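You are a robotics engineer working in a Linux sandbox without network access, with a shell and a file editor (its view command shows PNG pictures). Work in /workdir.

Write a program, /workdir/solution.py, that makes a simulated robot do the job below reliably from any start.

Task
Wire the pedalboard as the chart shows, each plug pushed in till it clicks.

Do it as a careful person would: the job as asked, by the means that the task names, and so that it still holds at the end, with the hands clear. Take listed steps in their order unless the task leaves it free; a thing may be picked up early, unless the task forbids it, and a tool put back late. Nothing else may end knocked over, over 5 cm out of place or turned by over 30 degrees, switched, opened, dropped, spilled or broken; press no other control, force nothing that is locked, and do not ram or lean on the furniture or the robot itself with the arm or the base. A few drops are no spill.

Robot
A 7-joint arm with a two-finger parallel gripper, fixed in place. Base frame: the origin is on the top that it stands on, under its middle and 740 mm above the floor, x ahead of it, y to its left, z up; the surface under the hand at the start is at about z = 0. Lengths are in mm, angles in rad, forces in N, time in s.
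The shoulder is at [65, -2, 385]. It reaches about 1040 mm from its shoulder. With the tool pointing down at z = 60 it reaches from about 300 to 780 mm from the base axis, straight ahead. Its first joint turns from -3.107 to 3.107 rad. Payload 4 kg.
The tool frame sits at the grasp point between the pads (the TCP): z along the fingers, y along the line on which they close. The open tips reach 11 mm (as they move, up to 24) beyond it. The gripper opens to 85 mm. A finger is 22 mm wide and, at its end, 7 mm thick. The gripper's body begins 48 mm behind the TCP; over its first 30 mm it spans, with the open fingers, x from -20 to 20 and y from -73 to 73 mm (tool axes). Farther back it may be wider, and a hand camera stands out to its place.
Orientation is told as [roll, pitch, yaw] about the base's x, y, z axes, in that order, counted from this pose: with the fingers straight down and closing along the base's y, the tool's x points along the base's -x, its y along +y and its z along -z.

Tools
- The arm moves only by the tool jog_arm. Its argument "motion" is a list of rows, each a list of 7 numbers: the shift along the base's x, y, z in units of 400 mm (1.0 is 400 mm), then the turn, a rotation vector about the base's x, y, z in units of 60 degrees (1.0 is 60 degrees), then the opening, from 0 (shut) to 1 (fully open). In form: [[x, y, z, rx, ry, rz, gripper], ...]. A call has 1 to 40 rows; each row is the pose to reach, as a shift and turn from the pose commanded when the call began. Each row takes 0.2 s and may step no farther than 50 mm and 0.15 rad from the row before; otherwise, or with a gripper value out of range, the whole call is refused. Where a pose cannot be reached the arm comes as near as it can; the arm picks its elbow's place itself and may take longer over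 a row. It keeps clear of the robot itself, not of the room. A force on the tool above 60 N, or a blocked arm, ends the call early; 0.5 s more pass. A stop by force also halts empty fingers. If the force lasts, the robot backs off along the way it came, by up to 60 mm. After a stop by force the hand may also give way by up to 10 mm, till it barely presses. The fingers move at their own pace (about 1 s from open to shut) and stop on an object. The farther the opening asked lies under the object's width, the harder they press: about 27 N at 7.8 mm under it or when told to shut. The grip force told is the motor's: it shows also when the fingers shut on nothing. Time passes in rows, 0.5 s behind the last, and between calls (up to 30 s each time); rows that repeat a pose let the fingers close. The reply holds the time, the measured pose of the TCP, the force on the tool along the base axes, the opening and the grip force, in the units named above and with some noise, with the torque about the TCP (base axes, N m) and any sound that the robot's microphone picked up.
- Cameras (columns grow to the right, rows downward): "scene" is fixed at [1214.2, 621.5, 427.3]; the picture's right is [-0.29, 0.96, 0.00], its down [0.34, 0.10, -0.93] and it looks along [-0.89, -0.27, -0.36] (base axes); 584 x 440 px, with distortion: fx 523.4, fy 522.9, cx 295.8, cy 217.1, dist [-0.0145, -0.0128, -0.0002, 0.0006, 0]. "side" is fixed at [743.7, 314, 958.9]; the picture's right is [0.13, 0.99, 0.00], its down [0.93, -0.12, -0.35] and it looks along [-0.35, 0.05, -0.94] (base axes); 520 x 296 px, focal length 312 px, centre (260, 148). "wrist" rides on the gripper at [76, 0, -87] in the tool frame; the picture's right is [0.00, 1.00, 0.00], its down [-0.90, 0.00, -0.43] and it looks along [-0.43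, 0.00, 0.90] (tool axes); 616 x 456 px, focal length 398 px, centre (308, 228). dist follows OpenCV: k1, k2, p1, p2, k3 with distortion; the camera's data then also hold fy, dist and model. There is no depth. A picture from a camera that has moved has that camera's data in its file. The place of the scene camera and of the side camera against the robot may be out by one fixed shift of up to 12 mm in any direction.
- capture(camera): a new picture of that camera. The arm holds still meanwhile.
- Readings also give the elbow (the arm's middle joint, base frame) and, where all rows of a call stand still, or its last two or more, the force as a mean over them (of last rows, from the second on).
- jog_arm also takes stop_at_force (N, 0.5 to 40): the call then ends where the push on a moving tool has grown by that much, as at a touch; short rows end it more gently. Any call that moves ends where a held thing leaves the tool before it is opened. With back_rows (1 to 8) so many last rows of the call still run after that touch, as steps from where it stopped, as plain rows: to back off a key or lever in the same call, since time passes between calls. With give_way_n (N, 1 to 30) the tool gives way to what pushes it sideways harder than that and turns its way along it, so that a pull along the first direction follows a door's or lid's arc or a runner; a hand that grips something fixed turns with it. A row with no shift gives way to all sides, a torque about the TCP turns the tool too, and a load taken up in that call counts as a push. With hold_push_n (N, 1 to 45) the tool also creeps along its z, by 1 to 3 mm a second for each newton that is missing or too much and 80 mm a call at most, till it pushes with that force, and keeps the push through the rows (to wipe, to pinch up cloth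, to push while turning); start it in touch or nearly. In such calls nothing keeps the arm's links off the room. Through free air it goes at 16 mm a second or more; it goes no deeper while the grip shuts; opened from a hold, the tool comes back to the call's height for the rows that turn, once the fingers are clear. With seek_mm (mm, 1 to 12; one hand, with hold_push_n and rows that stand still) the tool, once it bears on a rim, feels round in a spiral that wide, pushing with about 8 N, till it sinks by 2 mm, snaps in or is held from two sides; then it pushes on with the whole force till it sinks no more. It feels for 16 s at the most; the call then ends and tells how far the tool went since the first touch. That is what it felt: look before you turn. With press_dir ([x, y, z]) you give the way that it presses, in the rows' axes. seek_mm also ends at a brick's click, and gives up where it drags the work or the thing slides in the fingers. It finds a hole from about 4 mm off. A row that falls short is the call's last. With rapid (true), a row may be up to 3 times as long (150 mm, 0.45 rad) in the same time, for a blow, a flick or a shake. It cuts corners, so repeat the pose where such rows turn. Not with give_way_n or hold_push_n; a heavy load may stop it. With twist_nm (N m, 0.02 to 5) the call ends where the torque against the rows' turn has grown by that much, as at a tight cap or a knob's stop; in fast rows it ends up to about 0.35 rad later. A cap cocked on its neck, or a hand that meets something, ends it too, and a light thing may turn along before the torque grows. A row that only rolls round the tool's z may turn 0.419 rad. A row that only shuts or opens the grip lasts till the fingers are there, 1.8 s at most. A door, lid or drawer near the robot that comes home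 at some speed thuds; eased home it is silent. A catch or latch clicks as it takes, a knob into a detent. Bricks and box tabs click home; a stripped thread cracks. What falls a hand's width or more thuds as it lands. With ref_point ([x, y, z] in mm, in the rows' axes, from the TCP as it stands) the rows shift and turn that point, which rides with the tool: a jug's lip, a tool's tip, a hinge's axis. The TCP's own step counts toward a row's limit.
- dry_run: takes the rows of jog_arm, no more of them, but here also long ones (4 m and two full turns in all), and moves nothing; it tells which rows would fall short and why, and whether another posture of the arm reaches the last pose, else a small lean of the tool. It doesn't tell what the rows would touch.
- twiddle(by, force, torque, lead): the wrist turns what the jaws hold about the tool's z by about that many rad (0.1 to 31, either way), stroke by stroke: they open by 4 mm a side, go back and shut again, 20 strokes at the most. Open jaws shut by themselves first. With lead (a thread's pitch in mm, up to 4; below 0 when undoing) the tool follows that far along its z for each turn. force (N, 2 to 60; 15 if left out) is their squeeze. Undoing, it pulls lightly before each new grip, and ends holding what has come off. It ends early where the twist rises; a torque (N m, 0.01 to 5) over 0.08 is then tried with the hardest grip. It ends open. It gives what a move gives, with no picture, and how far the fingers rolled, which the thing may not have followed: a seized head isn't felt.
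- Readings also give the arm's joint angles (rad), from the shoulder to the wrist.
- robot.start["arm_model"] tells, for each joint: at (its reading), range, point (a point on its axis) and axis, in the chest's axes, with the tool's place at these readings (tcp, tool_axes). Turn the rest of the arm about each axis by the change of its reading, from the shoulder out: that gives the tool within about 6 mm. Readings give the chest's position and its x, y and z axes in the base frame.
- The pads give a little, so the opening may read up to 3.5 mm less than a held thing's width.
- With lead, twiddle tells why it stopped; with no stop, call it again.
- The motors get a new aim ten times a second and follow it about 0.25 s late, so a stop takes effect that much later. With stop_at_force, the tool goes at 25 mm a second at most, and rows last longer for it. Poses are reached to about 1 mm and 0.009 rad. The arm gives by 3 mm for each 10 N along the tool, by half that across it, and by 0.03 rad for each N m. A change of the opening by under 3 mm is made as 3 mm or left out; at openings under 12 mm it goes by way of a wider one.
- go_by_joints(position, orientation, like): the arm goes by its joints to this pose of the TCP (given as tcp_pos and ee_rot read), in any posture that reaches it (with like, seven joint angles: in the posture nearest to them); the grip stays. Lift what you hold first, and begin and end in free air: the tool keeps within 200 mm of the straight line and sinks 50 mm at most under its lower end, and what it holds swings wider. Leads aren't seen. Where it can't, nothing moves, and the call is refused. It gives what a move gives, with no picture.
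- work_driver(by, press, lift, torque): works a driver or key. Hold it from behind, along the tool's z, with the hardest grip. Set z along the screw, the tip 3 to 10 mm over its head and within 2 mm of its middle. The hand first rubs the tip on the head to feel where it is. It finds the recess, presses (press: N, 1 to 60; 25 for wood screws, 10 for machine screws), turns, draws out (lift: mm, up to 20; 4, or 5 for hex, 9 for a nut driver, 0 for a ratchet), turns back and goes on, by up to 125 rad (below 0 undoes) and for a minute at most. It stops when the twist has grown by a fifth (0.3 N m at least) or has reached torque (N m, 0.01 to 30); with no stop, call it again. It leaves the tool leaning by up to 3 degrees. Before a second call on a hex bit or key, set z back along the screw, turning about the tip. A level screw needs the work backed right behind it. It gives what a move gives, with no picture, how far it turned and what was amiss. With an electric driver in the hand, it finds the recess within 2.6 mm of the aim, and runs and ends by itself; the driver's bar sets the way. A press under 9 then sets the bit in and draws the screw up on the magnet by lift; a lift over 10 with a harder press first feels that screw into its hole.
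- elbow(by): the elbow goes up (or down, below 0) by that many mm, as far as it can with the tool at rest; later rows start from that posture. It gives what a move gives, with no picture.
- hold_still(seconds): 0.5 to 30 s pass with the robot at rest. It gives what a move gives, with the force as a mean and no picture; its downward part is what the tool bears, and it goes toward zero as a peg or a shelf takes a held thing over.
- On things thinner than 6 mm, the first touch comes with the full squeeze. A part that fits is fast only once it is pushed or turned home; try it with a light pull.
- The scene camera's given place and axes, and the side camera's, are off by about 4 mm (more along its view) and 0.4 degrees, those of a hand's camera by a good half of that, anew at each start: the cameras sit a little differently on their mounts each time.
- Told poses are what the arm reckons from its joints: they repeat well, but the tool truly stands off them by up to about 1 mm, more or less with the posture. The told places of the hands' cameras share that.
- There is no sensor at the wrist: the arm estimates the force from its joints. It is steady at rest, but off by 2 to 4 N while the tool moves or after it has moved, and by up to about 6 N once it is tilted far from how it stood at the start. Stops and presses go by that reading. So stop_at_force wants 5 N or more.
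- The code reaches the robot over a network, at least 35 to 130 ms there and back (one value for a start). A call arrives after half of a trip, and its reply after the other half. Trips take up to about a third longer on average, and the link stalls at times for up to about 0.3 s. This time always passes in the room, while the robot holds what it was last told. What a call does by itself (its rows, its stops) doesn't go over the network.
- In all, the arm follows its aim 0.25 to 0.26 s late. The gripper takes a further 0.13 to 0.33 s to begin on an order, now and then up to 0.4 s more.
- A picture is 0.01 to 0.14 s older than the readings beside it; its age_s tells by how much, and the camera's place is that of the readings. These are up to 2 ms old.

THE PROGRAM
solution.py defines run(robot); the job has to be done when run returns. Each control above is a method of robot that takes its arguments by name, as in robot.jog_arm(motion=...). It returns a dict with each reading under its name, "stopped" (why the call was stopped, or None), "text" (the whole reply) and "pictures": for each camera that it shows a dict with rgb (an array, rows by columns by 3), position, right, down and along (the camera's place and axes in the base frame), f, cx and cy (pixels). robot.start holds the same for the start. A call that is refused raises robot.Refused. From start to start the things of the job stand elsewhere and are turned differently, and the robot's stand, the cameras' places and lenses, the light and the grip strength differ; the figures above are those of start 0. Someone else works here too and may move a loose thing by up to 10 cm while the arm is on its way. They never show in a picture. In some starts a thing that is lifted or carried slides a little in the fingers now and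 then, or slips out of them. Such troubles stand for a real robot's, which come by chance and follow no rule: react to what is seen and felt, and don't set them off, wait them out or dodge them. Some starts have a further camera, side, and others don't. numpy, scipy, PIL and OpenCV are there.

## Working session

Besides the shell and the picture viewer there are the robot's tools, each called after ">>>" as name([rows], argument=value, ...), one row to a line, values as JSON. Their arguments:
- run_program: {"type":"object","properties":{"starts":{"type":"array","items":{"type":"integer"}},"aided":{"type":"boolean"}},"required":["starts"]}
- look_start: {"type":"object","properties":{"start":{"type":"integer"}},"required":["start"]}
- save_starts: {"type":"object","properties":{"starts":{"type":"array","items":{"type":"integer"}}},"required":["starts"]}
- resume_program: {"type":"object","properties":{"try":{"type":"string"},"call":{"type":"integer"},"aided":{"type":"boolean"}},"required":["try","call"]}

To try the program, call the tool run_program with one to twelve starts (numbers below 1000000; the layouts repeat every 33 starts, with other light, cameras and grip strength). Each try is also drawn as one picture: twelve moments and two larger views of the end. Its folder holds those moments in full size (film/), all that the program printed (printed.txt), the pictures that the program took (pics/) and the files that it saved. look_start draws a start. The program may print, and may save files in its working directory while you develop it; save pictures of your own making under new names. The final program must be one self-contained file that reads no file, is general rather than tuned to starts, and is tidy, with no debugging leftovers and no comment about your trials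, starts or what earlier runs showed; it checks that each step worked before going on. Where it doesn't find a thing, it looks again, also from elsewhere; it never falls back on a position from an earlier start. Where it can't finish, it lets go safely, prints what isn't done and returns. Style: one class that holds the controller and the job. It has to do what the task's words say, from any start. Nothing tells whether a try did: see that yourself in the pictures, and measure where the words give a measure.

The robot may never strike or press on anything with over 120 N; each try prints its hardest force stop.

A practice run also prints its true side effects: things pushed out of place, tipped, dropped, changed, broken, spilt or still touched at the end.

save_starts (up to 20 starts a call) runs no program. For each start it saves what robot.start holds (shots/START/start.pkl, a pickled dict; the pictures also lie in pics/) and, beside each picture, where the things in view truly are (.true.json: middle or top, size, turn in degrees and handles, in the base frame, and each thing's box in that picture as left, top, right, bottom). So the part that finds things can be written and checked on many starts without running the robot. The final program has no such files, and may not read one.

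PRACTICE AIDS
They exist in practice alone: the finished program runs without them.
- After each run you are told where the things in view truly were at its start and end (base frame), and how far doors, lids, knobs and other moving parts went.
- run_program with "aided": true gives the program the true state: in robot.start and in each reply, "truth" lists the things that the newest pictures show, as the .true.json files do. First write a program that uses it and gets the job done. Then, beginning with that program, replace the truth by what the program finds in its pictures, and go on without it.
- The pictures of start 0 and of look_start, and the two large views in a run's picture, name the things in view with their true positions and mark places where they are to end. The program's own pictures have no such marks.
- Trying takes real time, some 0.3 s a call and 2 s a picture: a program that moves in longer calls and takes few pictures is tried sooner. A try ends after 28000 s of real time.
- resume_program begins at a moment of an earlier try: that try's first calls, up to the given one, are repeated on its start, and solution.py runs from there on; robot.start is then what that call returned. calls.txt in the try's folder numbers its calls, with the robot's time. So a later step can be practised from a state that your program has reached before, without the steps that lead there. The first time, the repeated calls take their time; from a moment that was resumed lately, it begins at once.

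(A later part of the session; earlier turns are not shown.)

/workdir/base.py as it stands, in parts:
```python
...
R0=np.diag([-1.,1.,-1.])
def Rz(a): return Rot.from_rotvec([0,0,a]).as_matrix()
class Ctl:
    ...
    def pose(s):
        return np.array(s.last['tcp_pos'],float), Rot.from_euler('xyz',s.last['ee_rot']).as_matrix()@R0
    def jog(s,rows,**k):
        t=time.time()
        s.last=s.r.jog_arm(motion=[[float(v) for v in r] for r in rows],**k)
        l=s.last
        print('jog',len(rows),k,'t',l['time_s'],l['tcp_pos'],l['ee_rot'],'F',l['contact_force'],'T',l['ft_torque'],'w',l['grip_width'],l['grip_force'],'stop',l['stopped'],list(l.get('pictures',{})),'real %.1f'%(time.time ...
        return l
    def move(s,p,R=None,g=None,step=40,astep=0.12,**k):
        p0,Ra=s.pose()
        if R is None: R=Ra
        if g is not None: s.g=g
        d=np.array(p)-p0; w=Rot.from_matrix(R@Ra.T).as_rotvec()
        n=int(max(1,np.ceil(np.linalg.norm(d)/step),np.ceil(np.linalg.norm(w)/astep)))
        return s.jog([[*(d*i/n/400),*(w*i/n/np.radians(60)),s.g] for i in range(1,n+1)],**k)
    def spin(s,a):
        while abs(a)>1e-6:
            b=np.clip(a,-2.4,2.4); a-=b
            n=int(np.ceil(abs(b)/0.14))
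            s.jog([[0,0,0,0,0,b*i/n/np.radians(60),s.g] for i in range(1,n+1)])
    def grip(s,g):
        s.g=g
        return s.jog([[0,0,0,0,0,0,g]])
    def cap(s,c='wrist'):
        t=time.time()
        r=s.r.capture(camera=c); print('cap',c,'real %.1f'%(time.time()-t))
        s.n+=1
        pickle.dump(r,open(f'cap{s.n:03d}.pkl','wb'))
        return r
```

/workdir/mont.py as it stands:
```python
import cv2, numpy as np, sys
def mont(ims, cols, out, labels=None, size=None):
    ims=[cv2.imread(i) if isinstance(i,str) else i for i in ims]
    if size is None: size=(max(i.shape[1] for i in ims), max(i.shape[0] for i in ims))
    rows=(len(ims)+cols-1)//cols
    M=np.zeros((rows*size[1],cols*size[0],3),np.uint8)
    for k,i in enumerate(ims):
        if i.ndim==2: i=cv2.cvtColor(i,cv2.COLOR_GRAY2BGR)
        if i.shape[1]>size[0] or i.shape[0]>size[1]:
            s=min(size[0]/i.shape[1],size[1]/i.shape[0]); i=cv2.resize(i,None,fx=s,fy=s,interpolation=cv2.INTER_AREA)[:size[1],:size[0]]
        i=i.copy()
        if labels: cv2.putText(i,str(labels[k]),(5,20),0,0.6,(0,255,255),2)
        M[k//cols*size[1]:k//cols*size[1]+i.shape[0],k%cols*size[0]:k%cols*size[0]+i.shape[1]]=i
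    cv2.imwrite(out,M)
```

View /workdir/v/a.png

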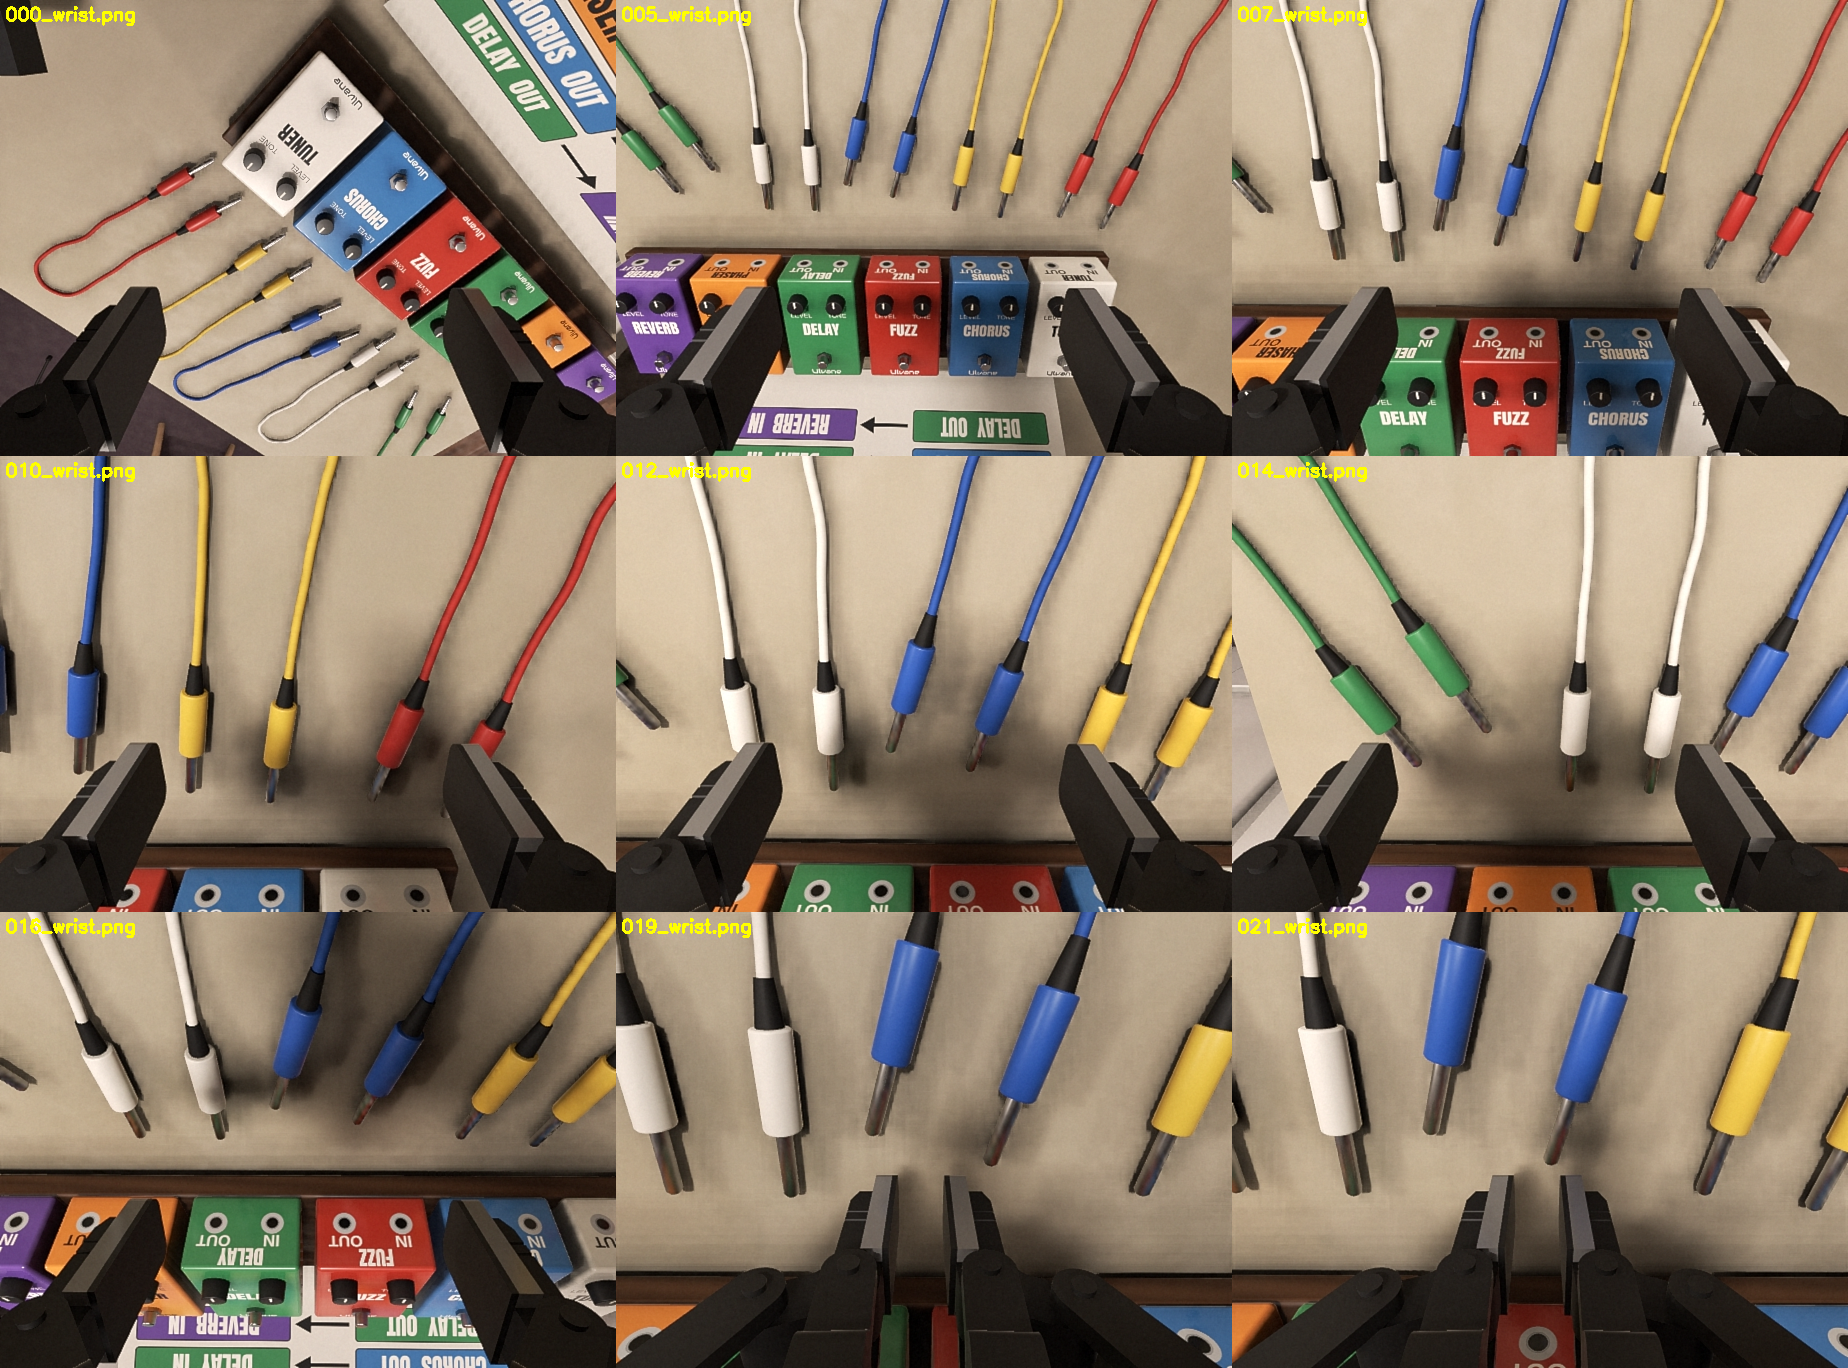

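```bash
cd /workdir; cat > cam.py <<'E'
import numpy as np, json, cv2
def load(f):
    c=json.load(open(f.replace('.png','.json'))); c={k:(np.array(v) if isinstance(v,list) else v) for k,v in c.items()}
    c['rgb']=cv2.imread(f)[...,::-1].copy(); return c
def ray(c,u,v):
    d=c['along']+c['right']*(u-c['cx'])/c['f']+c['down']*(v-c['cy'])/c['f']; return d/np.linalg.norm(d)
def proj(c,P):
    d=np.asarray(P,float)-c['position']; z=d@c['along']
    return np.stack([c['cx']+c['f']*(d@c['right'])/z,c['cy']+c['f']*(d@c['down'])/z],-1)
def tri(L):
    A=np.zeros((3,3));b=np.zeros(3)
    for c,u,v in L:
        d=ray(c,u,v);M=np.eye(3)-np.outer(d,d);A+=M;b+=M@c['position']
    return np.linalg.solve(A,b)
def rect(c,o,a,b,w,h,s):
    X,Y=np.meshgrid(np.arange(int(w*s))/s,np.arange(int(h*s))/s)
    uv=proj(c,o+X[...,None]*a+Y[...,None]*b).astype(np.float32)
    return cv2.remap(c['rgb'],uv[...,0],uv[...,1],cv2.INTER_CUBIC)
E
python3 -c "
from cam import *
from mont import *
D='runs/003_start0/pics/'
C={k:load(D+f'{k:03d}_wrist.png') for k in (5,7,10,12,14,16,19,21)}
a=np.radians(46);u=np.array([np.cos(a),np.sin(a),0]);n=np.array([-u[1],u[0],0]);o=np.array([308,565,0]);z=np.array([0,0,1.])
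B=lambda P:np.array([(P-o)@u,(P-o)@n,P[2]]).round(1)
for L in ([(5,885-616,265),(7,1487-1232,333),(12,961-616,892-456),(16,344,1223-912),(21,1537-1232,1341-912)],[(5,922-616,265),(7,1533-1232,333),(12,1025-616,892-456),(16,401,1223-912)],[(12,817-616,890-456),(14,1644-1232,893-456),(16,216,1223-912)]):
    L=[(C[k],x,y) for k,x,y in L]; P=tri(L); print(B(P),[(proj(c,P)-(x,y)).round(1) for c,x,y in L])
ims=[rect(C[k],o-260*u-60*n+90*z,u,-z,520,90,3)[...,::-1] for k in (5,7,12,16)]
ims+=[rect(C[19],o-100*u-100*n+7*z,u,-n,220,130,5)[...,::-1][:,:]]
cv2.imwrite('v/a.png',np.vstack([np.pad(i,((0,0),(0,1560-i.shape[1]),(0,0))) for i in ims]))
"
```

```text
[-21.5 -71.1  44. ] [array([ 0.7, -0.4]), array([0.9, 0.3]), array([-0.1, -1.3]), array([-1.3,  0.6]), array([-1.3,  1.5])]
[-57.7 -71.5  44.5] [array([-0.1, -0.4]), array([1.5, 0.2]), array([-0.4, -0.9]), array([-1.5,  1. ])]
[ 60.3 -71.   43.6] [array([0.9, 0.1]), array([-0.3, -0.5]), array([-0.6,  0.4])]
```

View /workdir/v/a.png

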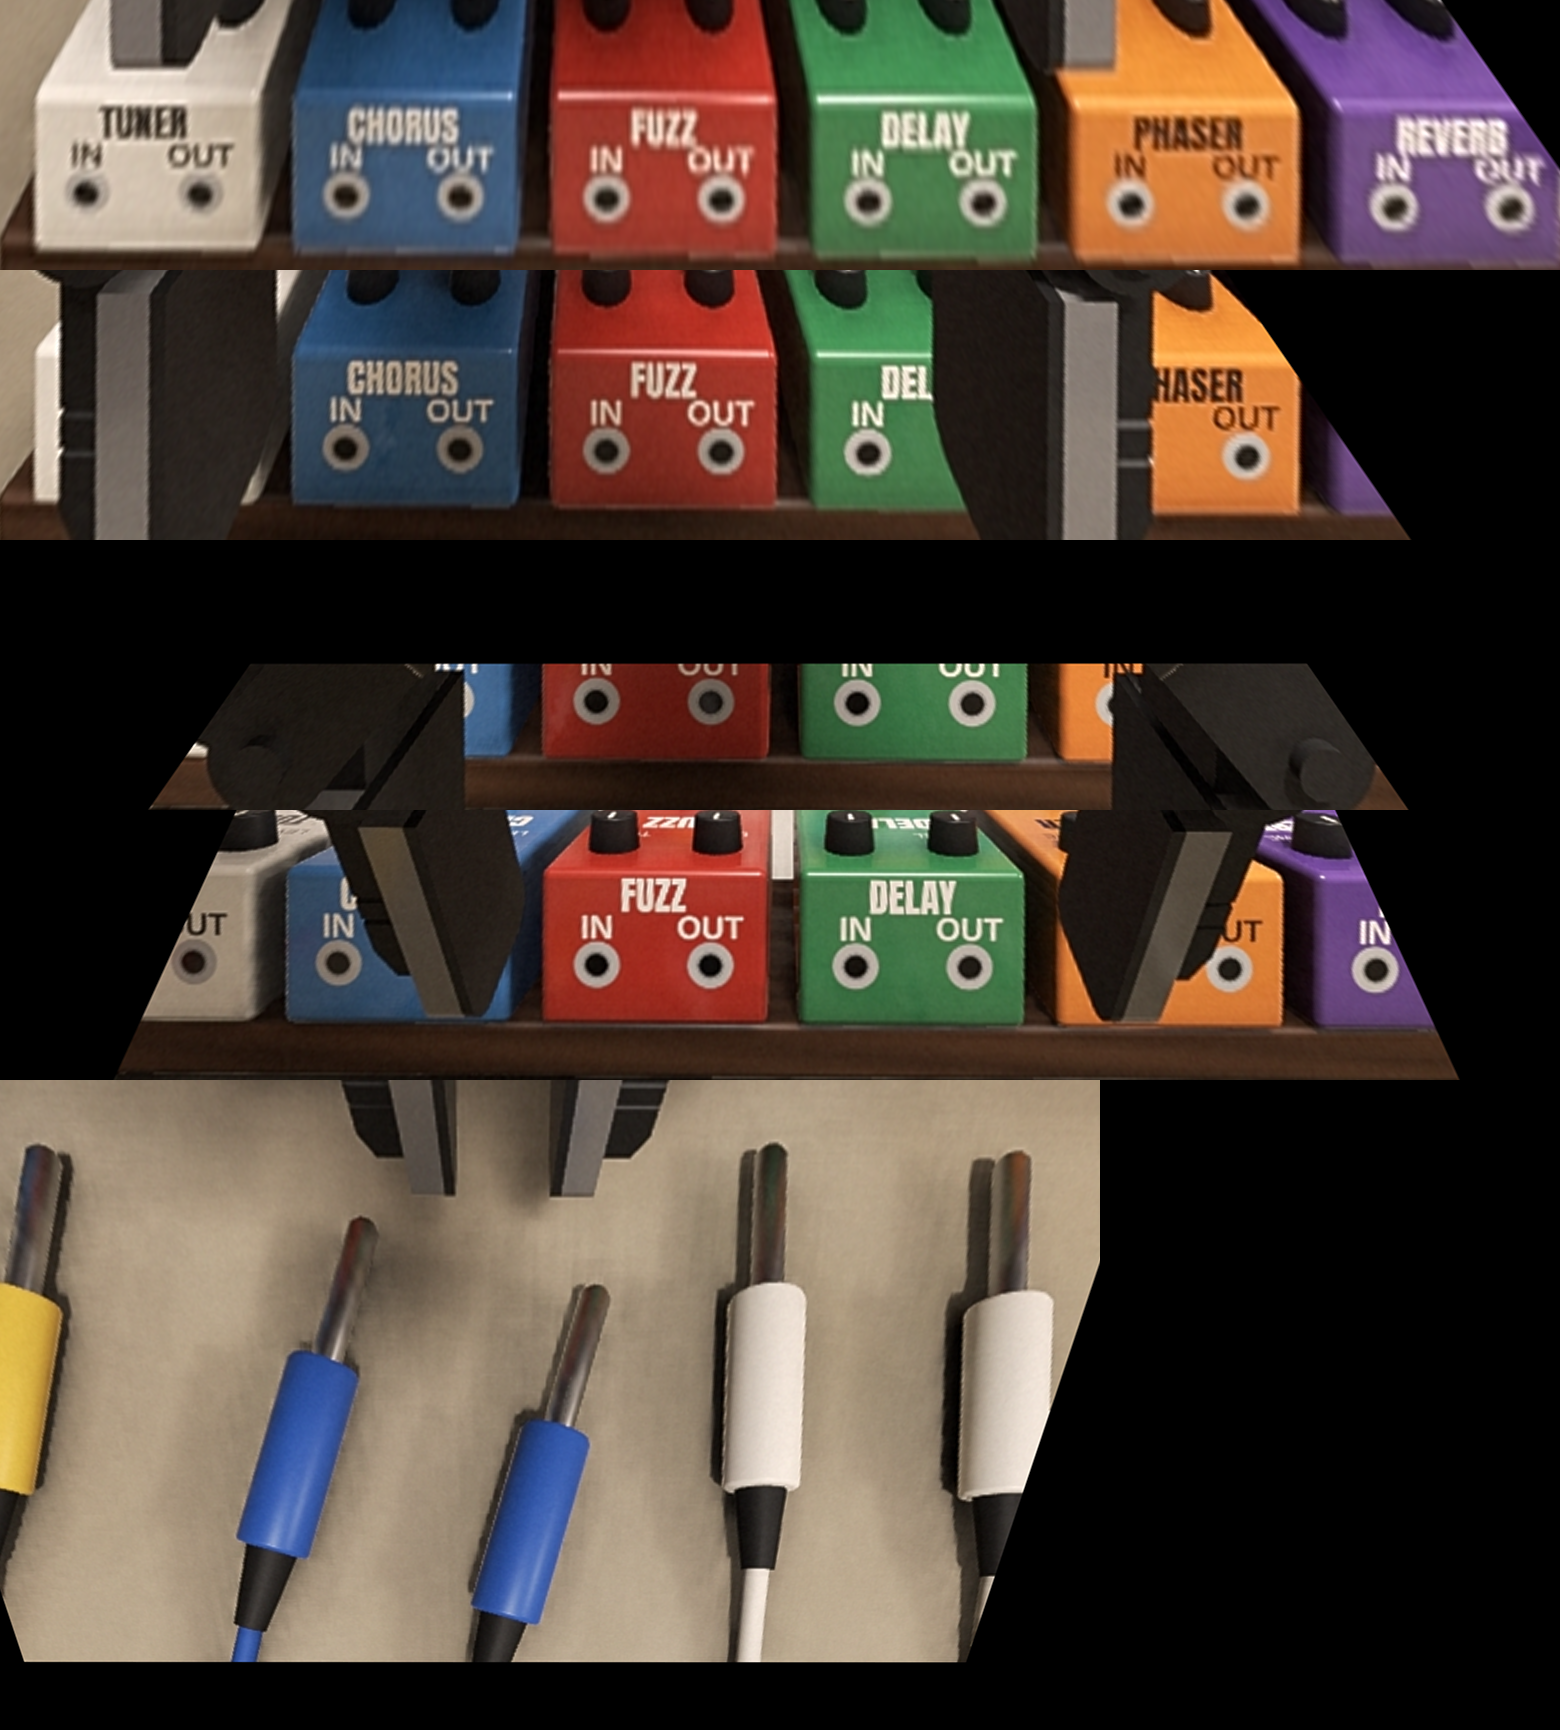

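```bash
cd /workdir; cat base.py > solution.py; cat >> solution.py <<'E'
def run(robot):
    c=Ctl(robot)
    T=robot.start['truth']
    b=[x for x in T if x['name']=='pedalboard'][0]
    a=np.radians(b['yaw']);u=np.array([np.cos(a),np.sin(a),0]);n=np.array([-u[1],u[0],0]);o=np.array([*b['centre'][:2],0]);z=np.array([0,0,1.])
    c.move(o-200*n+300*z-60*u)
    c.spin(a+np.pi/2-2*np.pi)
    R=Rz(a+np.pi/2)@R0
    c.move(o-98*n+50*z-100*u+60*z,R,g=0.17)
    c.move(o-98*n+45*z-280*u+60*z,R,g=0.17)
    c.move(o-98*n+35*z-280*u,R,g=0.17)
    c.move(o-98*n+15*z-280*u,R,step=1.5,stop_at_force=6); print(c.last['text'])
    c.move(o-98*n+100*z-280*u,R)
    p=[x for x in T if x['name']=='yellow patch plug'][0]
    y=np.radians(p['yaw']+90); d=np.array([np.cos(y),np.sin(y),0]); Rp=Rz(y)@R0
    g=np.array([*p['centre'][:2],0])-9*d
    c.move(g+70*z,Rp,g=0.36); c.move(g+70*z,Rp); c.cap()
    c.move(g+26*z,Rp,step=15); c.move(g+26*z,Rp); c.cap()
    c.grip(0); c.cap()
    c.move(g+80*z,Rp); c.cap()
    J=o-105*u-70*n+43*z
    pre=J-(51+10)*n+19*z
    c.move(pre,R); c.move(pre,R); c.cap()
    c.cap('scene')
    for k in range(12):
        c.move(c.pose()[0]+4*n,R,step=1,stop_at_force=30); print(c.last['text'].replace('\n',' | ')[:300]); c.cap()
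        if c.last['stopped']: break
    c.cap('scene')
    print(c.last['truth'])
E
```

```text
(no output)
```

>>> run_program(starts=[0], aided=true)

```text
start 0: the program ran to its end; ended at 48 s after 47 calls; force stops 0; side effects: pb yellow lead a is still touched; picture: runs/004_start0/film.png
truly, at the start (base frame, mm): red patch lead middle [316.0, 180.0, 3.0]; red patch plug middle [226.0, 287.0, 7.0], turned 30.0 degrees; red patch plug middle [267.0, 311.0, 7.0], turned 30.0 degrees; yellow patch lead middle [412.0, 267.0, 3.0]; yellow patch plug middle [313.0, 359.0, 7.0], turned 37.0 degrees; yellow patch plug middle [352.0, 387.0, 7.0], turned 37.0 degrees; blue patch lead middle [490.0, 317.0, 3.0]; blue patch plug middle [402.0, 421.0, 7.0], turned 30.0 degrees; blue patch plug middle [443.0, 445.0, 7.0], turned 30.0 degrees; white patch lead middle [567.0, 416.0, 3.0]; white patch plug middle [455.0, 495.0, 7.0], turned 44.0 degrees; white patch plug middle [489.0, 529.0, 7.0], turned 44.0 degrees; green patch lead middle [700.0, 541.0, 2.0]; green patch plug middle [563.0, 553.0, 7.0], turned 75.0 degrees; green patch plug middle [575.0, 599.0, 7.0], turned 75.0 degrees; pedalboard middle [308.0, 565.0, 43.0], turned 46.0 degrees
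truly, at the end (base frame, mm): red patch lead middle [316.0, 180.0, 3.0]; red patch plug middle [226.0, 287.0, 7.0], turned 30.0 degrees; red patch plug middle [267.0, 311.0, 7.0], turned 30.0 degrees; yellow patch lead middle [399.0, 334.0, 14.0]; yellow patch plug middle [295.0, 432.0, 44.0], turned 46.0 degrees; yellow patch plug middle [332.0, 431.0, 7.0], turned 52.0 degrees; blue patch lead middle [490.0, 317.0, 3.0]; blue patch plug middle [402.0, 421.0, 7.0], turned 30.0 degrees; blue patch plug middle [443.0, 445.0, 7.0], turned 30.0 degrees; white patch lead middle [567.0, 416.0, 3.0]; white patch plug middle [455.0, 495.0, 7.0], turned 44.0 degrees; white patch plug middle [489.0, 529.0, 7.0], turned 44.0 degrees; green patch lead middle [700.0, 541.0, 2.0]; green patch plug middle [563.0, 553.0, 7.0], turned 75.0 degrees; green patch plug middle [575.0, 599.0, 7.0], turned 75.0 degrees; pedalboard middle [308.0, 565.0, 43.0], turned 46.0 degrees
] | elbow: [344.9, 219.1, 604.1] | joints allow a t
cap wrist real 1.1
cap scene real 0.9
[{'name': 'red patch lead', 'centre': [316.0, 180.0, 3.0], 'corners': [[246.0, 252.0, 7.0], [334.0, 104.0, 2.0], [373.0, 128.0, 2.0], [288.0, 276.0, 7.0]], 'top_z': 7.0}, {'name': 'red patch plug', 'centre': [226.0, 287.0, 7.0], 'size': [14.0, 14.0, 84.0], 'yaw': 30.0, 'tilt': 90, 'foot_top_z': [0.0, 15.0]}, {'name': 'red patch plug', 'centre': [267.0, 311.0, 7.0], 'size': [14.0, 14.0, 84.0], 'yaw': 30.0, 'tilt': 90, 'foot_top_z': [0.0, 15.0]}, {'name': 'yellow patch lead', 'centre': [399.0, 334.0, 14.0], 'corners': [[323.0, 404.0, 43.0], [421.0, 264.0, 8.0], [451.0, 279.0, 3.0], [364.0, 407.0, 7.0]], 'top_z': 43.0}, {'name': 'yellow patch plug', 'centre': [295.0, 432.0, 44.0], 'size': [14.0, 14.0, 84.0], 'yaw': 46.0, 'tilt':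 91, 'foot_top_z': [36.0, 51.0]}, {'name': 'yellow patch plug', 'centre': [332.0, 431.0, 7.0], 'size': [14.0, 14.0, 84.0], 'yaw': 52.0, 'tilt': 90, 'foot_top_z': [-1.0, 15.0]}, {'name': 'blue patch lead', 'centre': [490.0, 317.0, 3.0], 'corners': [[422.0, 386.0, 7.0], [513.0, 239.0, 2.0], [545.0, 260.0, 2.0], [463.0, 410.0, 7.0]], 'top_z': 7.0}, {'name': 'blue patch plug', 'centre': [402.0, 421.0, 7.0], 'size': [14.0, 14.0, 84.0], 'yaw': 30.0, 'tilt': 90, 'foot_top_z': [0.0, 15.0]}, {'name': 'blue patch plug', 'centre': [443.0, 445.0, 7.0], 'size': [14.0, 14.0, 84.0], 'yaw': 30.0, 'tilt': 90, 'foot_top_z': [0.0, 15.0]}, {'name': 'white patch lead', 'centre': [567.0, 416.0, 3.0], 'corners': [[517.0, 500.0, 7.0], [483.0, 467.0, 7.0], [606.0, 347.0, 2.0], [631.0, 380.0, 2.0]], 'top_z': 7.0}, {'name': 'white patch plug', 'centre': [455.0, 495.0, 7.0], 'size': [14.0, 14.0, 84.0], 'yaw': 44.0, 'tilt': 90, 'foot_top_z': [0.0, 15.0]}, {'name': 'white patch plug', 'centre': [489.0, 529.0, 7.0], 'size': [14.0, 14.0, 84.0], 'yaw': 44.0, 'tilt': 90, 'foot_top_z': [0.0, 15.0]}, {'name': 'green patch lead', 'centre': [700.0, 541.0, 2.0], 'corners': [[613.0, 589.0, 7.0], [601.0, 543.0, 7.0], [769.0, 503.0, 2.0], [777.0, 540.0, 0.0]], 'top_z': 7.0}, {'name': 'green patch plug', 'centre': [563.0, 553.0, 7.0], 'size': [14.0, 14.0, 84.0], 'yaw': 75.0, 'tilt': 90, 'foot_top_z': [-1.0, 15.0]}, {'name': 'green patch plug', 'centre': [575.0, 599.0, 7.0], 'size': [14.0, 14.0, 84.0], 'yaw': 75.0, 'tilt': 90, 'foot_top_z': [-1.0, 15.0]}, {'name': 'pedalboard', 'centre': [308.0, 565.0, 43.0], 'size': [510.0, 142.0, 86.0], 'yaw': 46.0, 'tilt': 0, 'foot_top_z': [0.0, 86.0]}]
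```

```bash
cd /workdir; grep -E '^jog|sound|click|stop' runs/004_start0/printed.txt | grep -v '^time_s' | cut -c1-220; grep -A16 -m1 'stop_at_force' runs/004_start0/printed.txt; python3 -c "
from mont import *
import glob
f=sorted(glob.glob('runs/004_start0/pics/*.png'))[3:]
f=f[:9]+f[-3:]
mont(f,3,'v/a.png',[x[-13:] for x in f])"
```

```text
jog 7 {} t 2.7 [409.5, 383.9, 300.0] [0.0, 0.0, 0.0] F [-0.5, -0.3, -0.4] T [0.05, 0.04, -0.06] w 85.1 0.0 stop None [] real 4.3
jog 18 {} t 6.9 [409.2, 383.4, 300.9] [0.0, -0.002, -2.4] F [-0.3, -0.8, 0.0] T [0.12, 0.05, -0.03] w 85.1 0.1 stop None [] real 5.4
jog 11 {} t 9.7 [409.6, 383.8, 300.2] [0.0, -0.002, 2.37] F [-0.3, 0.4, -1.1] T [-0.07, 0.01, -0.11] w 85.1 0.1 stop None [] real 4.3
jog 6 {} t 12.2 [309.7, 424.5, 110.4] [-0.003, 0.003, 2.379] F [-0.1, 0.2, -1.0] T [0.01, 0.07, -0.17] w 14.3 0.1 stop None [] real 3.9
jog 5 {} t 14.5 [184.1, 295.4, 104.1] [0.005, -0.002, 2.369] F [1.4, 0.0, -2.1] T [-0.02, 0.34, -0.13] w 14.3 0.0 stop None [] real 3.6
jog 2 {} t 15.7 [183.9, 295.4, 34.5] [0.0, 0.003, 2.377] F [0.2, 0.0, -2.2] T [0.05, 0.1, -0.06] w 14.3 0.1 stop None [] real 1.9
jog 14 {'stop_at_force': 6} t 18.5 [183.9, 296.2, 23.9] [-0.002, 0.002, 2.379] F [-0.3, -1.2, -1.2] T [-0.1, 0.19, -0.01] w 14.8 0.5 stop stopped in row 11: the force on the tool changed by as much as was asked; the comm
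stopped in row 11: the force on the tool changed by as much as was asked; the commanded pose now lies on the row's line, as far along as the tool got
jog 2 {} t 20.3 [184.4, 295.5, 100.3] [-0.002, -0.003, 2.37] F [-1.3, -0.1, -0.5] T [-0.09, 0.03, -0.22] w 14.3 0.1 stop None [] real 3.4
jog 4 {} t 22.4 [317.2, 351.2, 70.9] [0.002, -0.001, 2.22] F [-1.1, -0.4, -1.3] T [-0.05, 0.0, -0.07] w 30.5 0.0 stop None [] real 2.9
jog 1 {} t 23.1 [317.9, 351.3, 69.9] [0.002, -0.002, 2.211] F [-1.0, -0.6, -1.2] T [0.11, -0.11, -0.04] w 30.5 0.1 stop None [] real 1.0
jog 3 {} t 24.4 [319.1, 352.7, 25.4] [-0.004, 0.002, 2.218] F [-0.4, 0.1, -0.7] T [0.03, 0.08, -0.05] w 30.5 0.0 stop None [] real 1.8
jog 1 {} t 25.3 [318.4, 351.3, 26.1] [0.003, 0.0, 2.22] F [-0.3, 0.4, -1.0] T [0.0, -0.03, -0.19] w 30.5 0.0 stop None [] real 1.6
jog 1 {} t 26.8 [318.4, 351.3, 26.0] [0.003, 0.0, 2.22] F [-0.3, 0.5, -1.0] T [-0.04, -0.03, -0.19] w 14.3 27.2 stop None [] real 3.4
jog 2 {} t 28.6 [319.2, 351.5, 79.4] [-0.002, -0.002, 2.213] F [1.1, 0.2, -1.7] T [-0.08, 0.31, -0.02] w 14.3 27.1 stop None [] real 7.0
jog 2 {} t 29.8 [328.8, 399.1, 62.5] [0.002, 0.002, 2.374] F [-0.4, 0.0, -1.0] T [-0.01, -0.01, 0.03] w 14.3 26.9 stop None [] real 5.3
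jog 1 {} t 30.6 [329.4, 397.8, 61.9] [0.002, 0.002, 2.372] F [-0.5, 0.5, -1.8] T [-0.14, 0.1, 0.0] w 14.3 27.0 stop None [] real 3.8
jog 4 {'stop_at_force': 30} t 32.1 [326.5, 400.8, 61.6] [0.002, 0.002, 2.374] F [-0.2, 0.9, -1.1] T [-0.07, 0.14, -0.01] w 14.3 27.3 stop None [] real 6.9
jog 4 {'stop_at_force': 30} t 33.5 [324.2, 404.0, 62.1] [-0.002, -0.005, 2.372] F [-0.4, 0.9, -0.9] T [-0.09, 0.0, -0.05] w 14.3 26.3 stop None [] real 6.1
jog 4 {'stop_at_force': 30} t 35.0 [321.0, 406.4, 61.7] [-0.005, 0.007, 2.374] F [0.1, 0.9, -0.7] T [-0.05, 0.0, 0.05] w 14.3 26.7 stop None [] real 5.4
jog 4 {'stop_at_force': 30} t 36.4 [317.1, 409.7, 62.5] [-0.002, -0.005, 2.373] F [-0.8, 0.8, -1.0] T [-0.18, 0.13, -0.1] w 14.3 26.8 stop None [] real 4.7
jog 4 {'stop_at_force': 30} t 37.9 [315.5, 412.1, 62.7] [0.005, 0.0, 2.375] F [-0.5, -0.5, 0.6] T [-0.11, 0.09, -0.02] w 14.3 26.7 stop None [] real 4.4
jog 4 {'stop_at_force': 30} t 39.3 [313.3, 413.9, 62.8] [-0.002, 0.003, 2.377] F [1.8, -2.1, 1.2] T [-0.18, 0.28, 0.06] w 14.3 26.5 stop None [] real 5.8
jog 4 {'stop_at_force': 30} t 40.8 [310.3, 416.0, 62.6] [0.0, 0.002, 2.37] F [1.4, -2.6, 1.1] T [-0.12, 0.17, -0.03] w 14.3 26.4 stop None [] real 5.3
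jog 4 {'stop_at_force': 30} t 42.2 [309.1, 417.6, 62.6] [0.0, 0.002, 2.372] F [2.7, -3.8, 0.6] T [-0.22, 0.05, 0.0] w 14.3 26.9 stop None [] real 3.6
jog 4 {'stop_at_force': 30} t 43.7 [307.9, 418.8, 62.6] [0.002, 0.004, 2.372] F [4.8, -7.0, 2.9] T [-0.2, 0.1, 0.05] w 14.3 27.1 stop None [] real 4.8
jog 4 {'stop_at_force': 30} t 45.1 [305.7, 420.7, 62.2] [-0.005, 0.0, 2.375] F [5.6, -8.1, 2.6] T [-0.24, -0.02, 0.02] w 14.3 26.4 stop None [] real 5.6
jog 4 {'stop_at_force': 30} t 46.6 [303.0, 423.2, 62.4] [0.002, 0.002, 2.372] F [5.8, -7.4, 1.5] T [-0.32, 0.06, 0.0] w 14.3 26.5 stop None [] real 4.3
jog 4 {'stop_at_force': 30} t 48.1 [300.5, 425.9, 62.3] [0.003, 0.002, 2.372] F [6.1, -8.0, 2.2] T [-0.28, -0.17, 0.11] w 14.3 26.4 stop None [] real 6.7
jog 14 {'stop_at_force': 6} t 18.5 [183.9, 296.2, 23.9] [-0.002, 0.002, 2.379] F [-0.3, -1.2, -1.2] T [-0.1, 0.19, -0.01] w 14.8 0.5 stop stopped in row 11: the force on the tool changed by as much as was asked; the commanded pose now lies on the row's line, as far along as the tool got [] real 3.8
time_s: 18.5
tcp_pos: [183.9, 296.2, 23.9]
ee_rot: [-0.002, 0.002, 2.379]
contact_force: [-0.3, -1.2, -1.2]
ft_torque: [-0.1, 0.19, -0.01]
grip_width: 14.8
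grip_force: 0.5
joint angles: [1.33, 0.902, 0.209, 2.278, -1.747, 0.164, -0.213]
elbow: [143.9, 320.0, 645.2]
joints allow a turn about the tool's z of: [4.189, -3.316]
chest position: [-0.1, 0.0, 384.8]
chest axes: [[1.0, 0.0, 0.0], [0.0, 1.0, 0.0], [0.0, 0.0, 1.0]]
stopped in row 11: the force on the tool changed by as much as was asked; the commanded pose now lies on the row's line, as far along as the tool got
jog 2 {} t 20.3 [184.4, 295.5, 100.3] [-0.002, -0.003, 2.37] F [-1.3, -0.1, -0.5] T [-0.09, 0.03, -0.22] w 14.3 0.1 stop None [] real 3.4
jog 4 {} t 22.4 [317.2, 351.2, 70.9] [0.002, -0.001, 2.22] F [-1.1, -0.4, -1.3] T [-0.05, 0.0, -0.07] w 30.5 0.0 stop None [] real 2.9
jog 1 {} t 23.1 [317.9, 351.3, 69.9] [0.002, -0.002, 2.211] F [-1.0, -0.6, -1.2] T [0.11, -0.11, -0.04] w 30.5 0.1 stop None [] real 1.0
```

View /workdir/v/a.png

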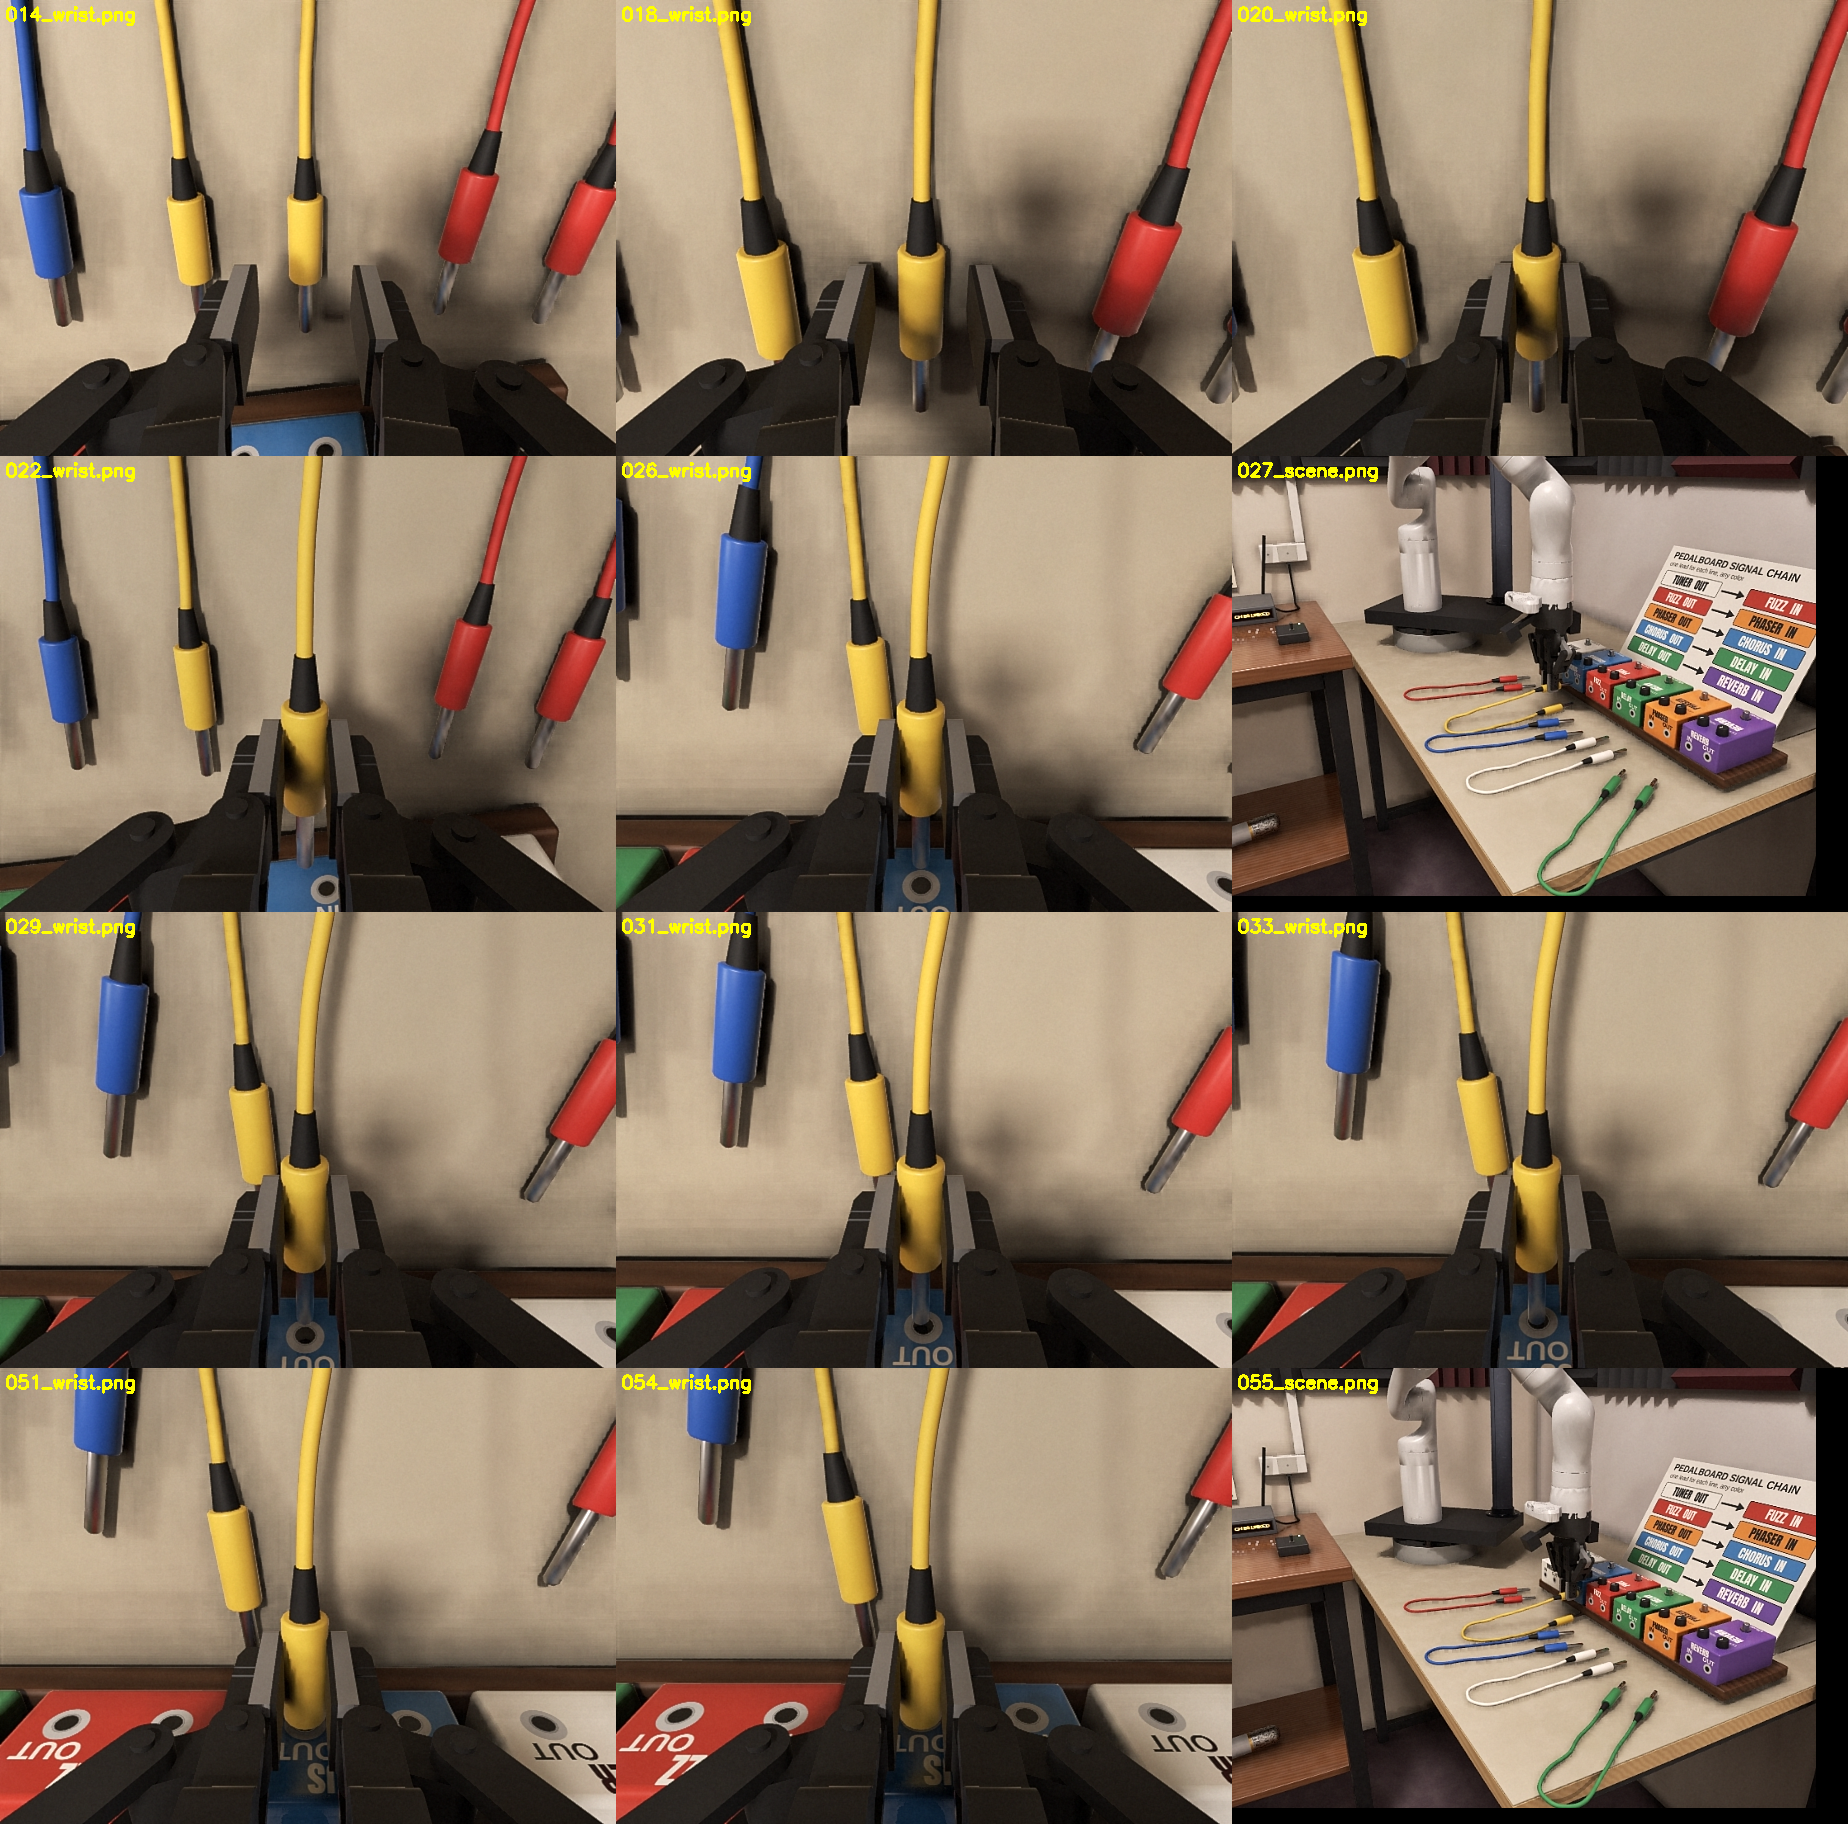

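```bash
cd /workdir; tail -4 runs/004_start0/calls.txt; grep -i -E 'sound|click' runs/004_start0/printed.txt | head -3; cat base.py > solution.py; cat >> solution.py <<'E'
def run(robot):
    c=Ctl(robot); c.g=0
    a=np.radians(46);u=np.array([np.cos(a),np.sin(a),0]);n=np.array([-u[1],u[0],0]);o=np.array([308,565,0]);z=np.array([0,0,1.])
    def tr():
        T=c.cap()['truth']
        for x in T:
            if x['name'] in('yellow patch plug','pedalboard'): p=np.array(x['centre'])-o; print('   ',x['name'],round(p@u,1),round(p@n,1),p[2],x['yaw'],x['tilt'])
    for k in range(10):
        c.jog([[*(n*i*0.7/400),0,0,0,0] for i in (1,2,3)],stop_at_force=30); print({k:v for k,v in c.last.items() if k not in('text','truth','pictures') and ('sound' in k or 'hear' in k)}, c.last['text'].split('chest axes')[1][50:]); tr()
        if c.last['stopped'] or np.linalg.norm(c.last['contact_force'])>35: break
    print(c.last.keys())
    for k in range(8):
        c.jog([[*(-n*i*0.7/400),0,0,0,0] for i in (1,2,3)],stop_at_force=30); print(c.last['text'].split('chest axes')[1][50:]); tr()
E
```

```text
44 46.7 s capture
45 48.1 s jog_arm
46 48.1 s capture
47 48.2 s capture
```

>>> resume_program(try="runs/004_start0", call=47, aided=true)

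```text
start 0: the program ran to its end; ended at 71 s after 36 calls; force stops 0; side effects: pb yellow lead a is still touched; picture: runs/005_start0/film.png
truly, at the start (base frame, mm): red patch lead middle [316.0, 180.0, 3.0]; red patch plug middle [226.0, 287.0, 7.0], turned 30.0 degrees; red patch plug middle [267.0, 311.0, 7.0], turned 30.0 degrees; yellow patch lead middle [412.0, 267.0, 3.0]; yellow patch plug middle [313.0, 359.0, 7.0], turned 37.0 degrees; yellow patch plug middle [352.0, 387.0, 7.0], turned 37.0 degrees; blue patch lead middle [490.0, 317.0, 3.0]; blue patch plug middle [402.0, 421.0, 7.0], turned 30.0 degrees; blue patch plug middle [443.0, 445.0, 7.0], turned 30.0 degrees; white patch lead middle [567.0, 416.0, 3.0]; white patch plug middle [455.0, 495.0, 7.0], turned 44.0 degrees; white patch plug middle [489.0, 529.0, 7.0], turned 44.0 degrees; green patch lead middle [700.0, 541.0, 2.0]; green patch plug middle [563.0, 553.0, 7.0], turned 75.0 degrees; green patch plug middle [575.0, 599.0, 7.0], turned 75.0 degrees; pedalboard middle [308.0, 565.0, 43.0], turned 46.0 degrees
truly, at the end (base frame, mm): red patch lead middle [316.0, 180.0, 3.0]; red patch plug middle [226.0, 287.0, 7.0], turned 30.0 degrees; red patch plug middle [267.0, 311.0, 7.0], turned 30.0 degrees; yellow patch lead middle [397.0, 335.0, 13.0]; yellow patch plug middle [293.0, 433.0, 44.0], turned 46.0 degrees; yellow patch plug middle [332.0, 433.0, 7.0], turned 53.0 degrees; blue patch lead middle [490.0, 317.0, 3.0]; blue patch plug middle [402.0, 421.0, 7.0], turned 30.0 degrees; blue patch plug middle [443.0, 445.0, 7.0], turned 30.0 degrees; white patch lead middle [567.0, 416.0, 3.0]; white patch plug middle [455.0, 495.0, 7.0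], turned 44.0 degrees; white patch plug middle [489.0, 529.0, 7.0], turned 44.0 degrees; green patch lead middle [700.0, 541.0, 2.0]; green patch plug middle [563.0, 553.0, 7.0], turned 75.0 degrees; green patch plug middle [575.0, 599.0, 7.0], turned 75.0 degrees; pedalboard middle [307.0, 566.0, 43.0], turned 46.0 degrees
hest axes', 'truth', 'pictures'])
jog 3 {'stop_at_force': 30} t 61.9 [292.8, 433.0, 60.8] [0.007, 0.021, 2.365] F [13.2, -17.9, 2.1] T [-0.5, -0.22, 0.13] w 14.3 26.5 stop None [] real 4.5
0]]
cap wrist real 0.7
    yellow patch plug -105.4 -80.9 44.0 46.0 90
    yellow patch plug -78.3 -109.0 7.0 53.0 90
    pedalboard 0.0 1.4 43.0 46.0 0
jog 3 {'stop_at_force': 30} t 63.2 [292.8, 432.9, 60.7] [0.005, 0.019, 2.367] F [11.3, -15.7, 1.5] T [-0.5, -0.25, 0.1] w 14.3 27.0 stop None [] real 4.1
0]]
cap wrist real 0.8
    yellow patch plug -105.4 -80.9 44.0 46.0 90
    yellow patch plug -78.3 -109.0 7.0 53.0 90
    pedalboard 0.0 1.4 43.0 46.0 0
jog 3 {'stop_at_force': 30} t 64.4 [292.8, 432.9, 60.6] [0.005, 0.016, 2.367] F [9.8, -13.5, 0.7] T [-0.45, -0.24, 0.08] w 14.3 27.1 stop None [] real 4.1
0]]
cap wrist real 0.9
    yellow patch plug -105.4 -80.9 44.0 46.0 90
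    yellow patch plug -78.3 -109.0 7.0 53.0 90
    pedalboard 0.0 1.4 43.0 46.0 0
jog 3 {'stop_at_force': 30} t 65.7 [292.9, 432.8, 60.5] [0.003, 0.012, 2.368] F [8.1, -11.2, 0.2] T [-0.41, -0.23, 0.07] w 14.3 27.0 stop None [] real 4.1
0]]
cap wrist real 0.8
    yellow patch plug -105.4 -80.9 44.0 46.0 91
    yellow patch plug -78.3 -109.0 7.0 53.0 90
    pedalboard 0.0 1.4 43.0 46.0 0
jog 3 {'stop_at_force': 30} t 67.0 [293.0, 432.8, 60.4] [0.005, 0.007, 2.37] F [6.5, -8.7, -0.7] T [-0.42, -0.13, -0.08] w 14.3 26.9 stop None [] real 4.6
0]]
cap wrist real 0.7
    yellow patch plug -105.4 -80.9 44.0 46.0 91
    yellow patch plug -78.3 -109.0 7.0 53.0 90
    pedalboard 0.0 1.4 43.0 46.0 0
jog 3 {'stop_at_force': 30} t 68.3 [293.1, 432.8, 60.4] [0.005, 0.007, 2.372] F [4.7, -6.2, -1.2] T [-0.46, -0.17, -0.09] w 14.3 27.1 stop None [] real 3.8
0]]
cap wrist real 0.9
    yellow patch plug -105.4 -80.9 44.0 46.0 91
    yellow patch plug -78.3 -109.0 7.0 53.0 90
    pedalboard 0.0 1.4 43.0 46.0 0
jog 3 {'stop_at_force': 30} t 69.5 [293.1, 432.8, 60.4] [0.005, 0.005, 2.373] F [3.3, -5.5, -1.3] T [-0.44, -0.15, -0.11] w 14.0 26.4 stop None [] real 3.5
0]]
cap wrist real 0.7
    yellow patch plug -105.4 -80.9 44.0 46.0 91
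    yellow patch plug -78.3 -109.0 7.0 53.0 90
    pedalboard 0.0 1.4 43.0 46.0 0
jog 3 {'stop_at_force': 30} t 70.8 [293.1, 432.8, 60.4] [0.005, 0.002, 2.374] F [1.4, -3.1, -2.1] T [-0.39, -0.21, -0.11] w 14.0 26.6 stop None [] real 3.4
0]]
cap wrist real 0.7
    yellow patch plug -105.4 -80.9 44.0 46.0 91
    yellow patch plug -78.3 -109.0 7.0 53.0 90
    pedalboard 0.0 1.4 43.0 46.0 0
```

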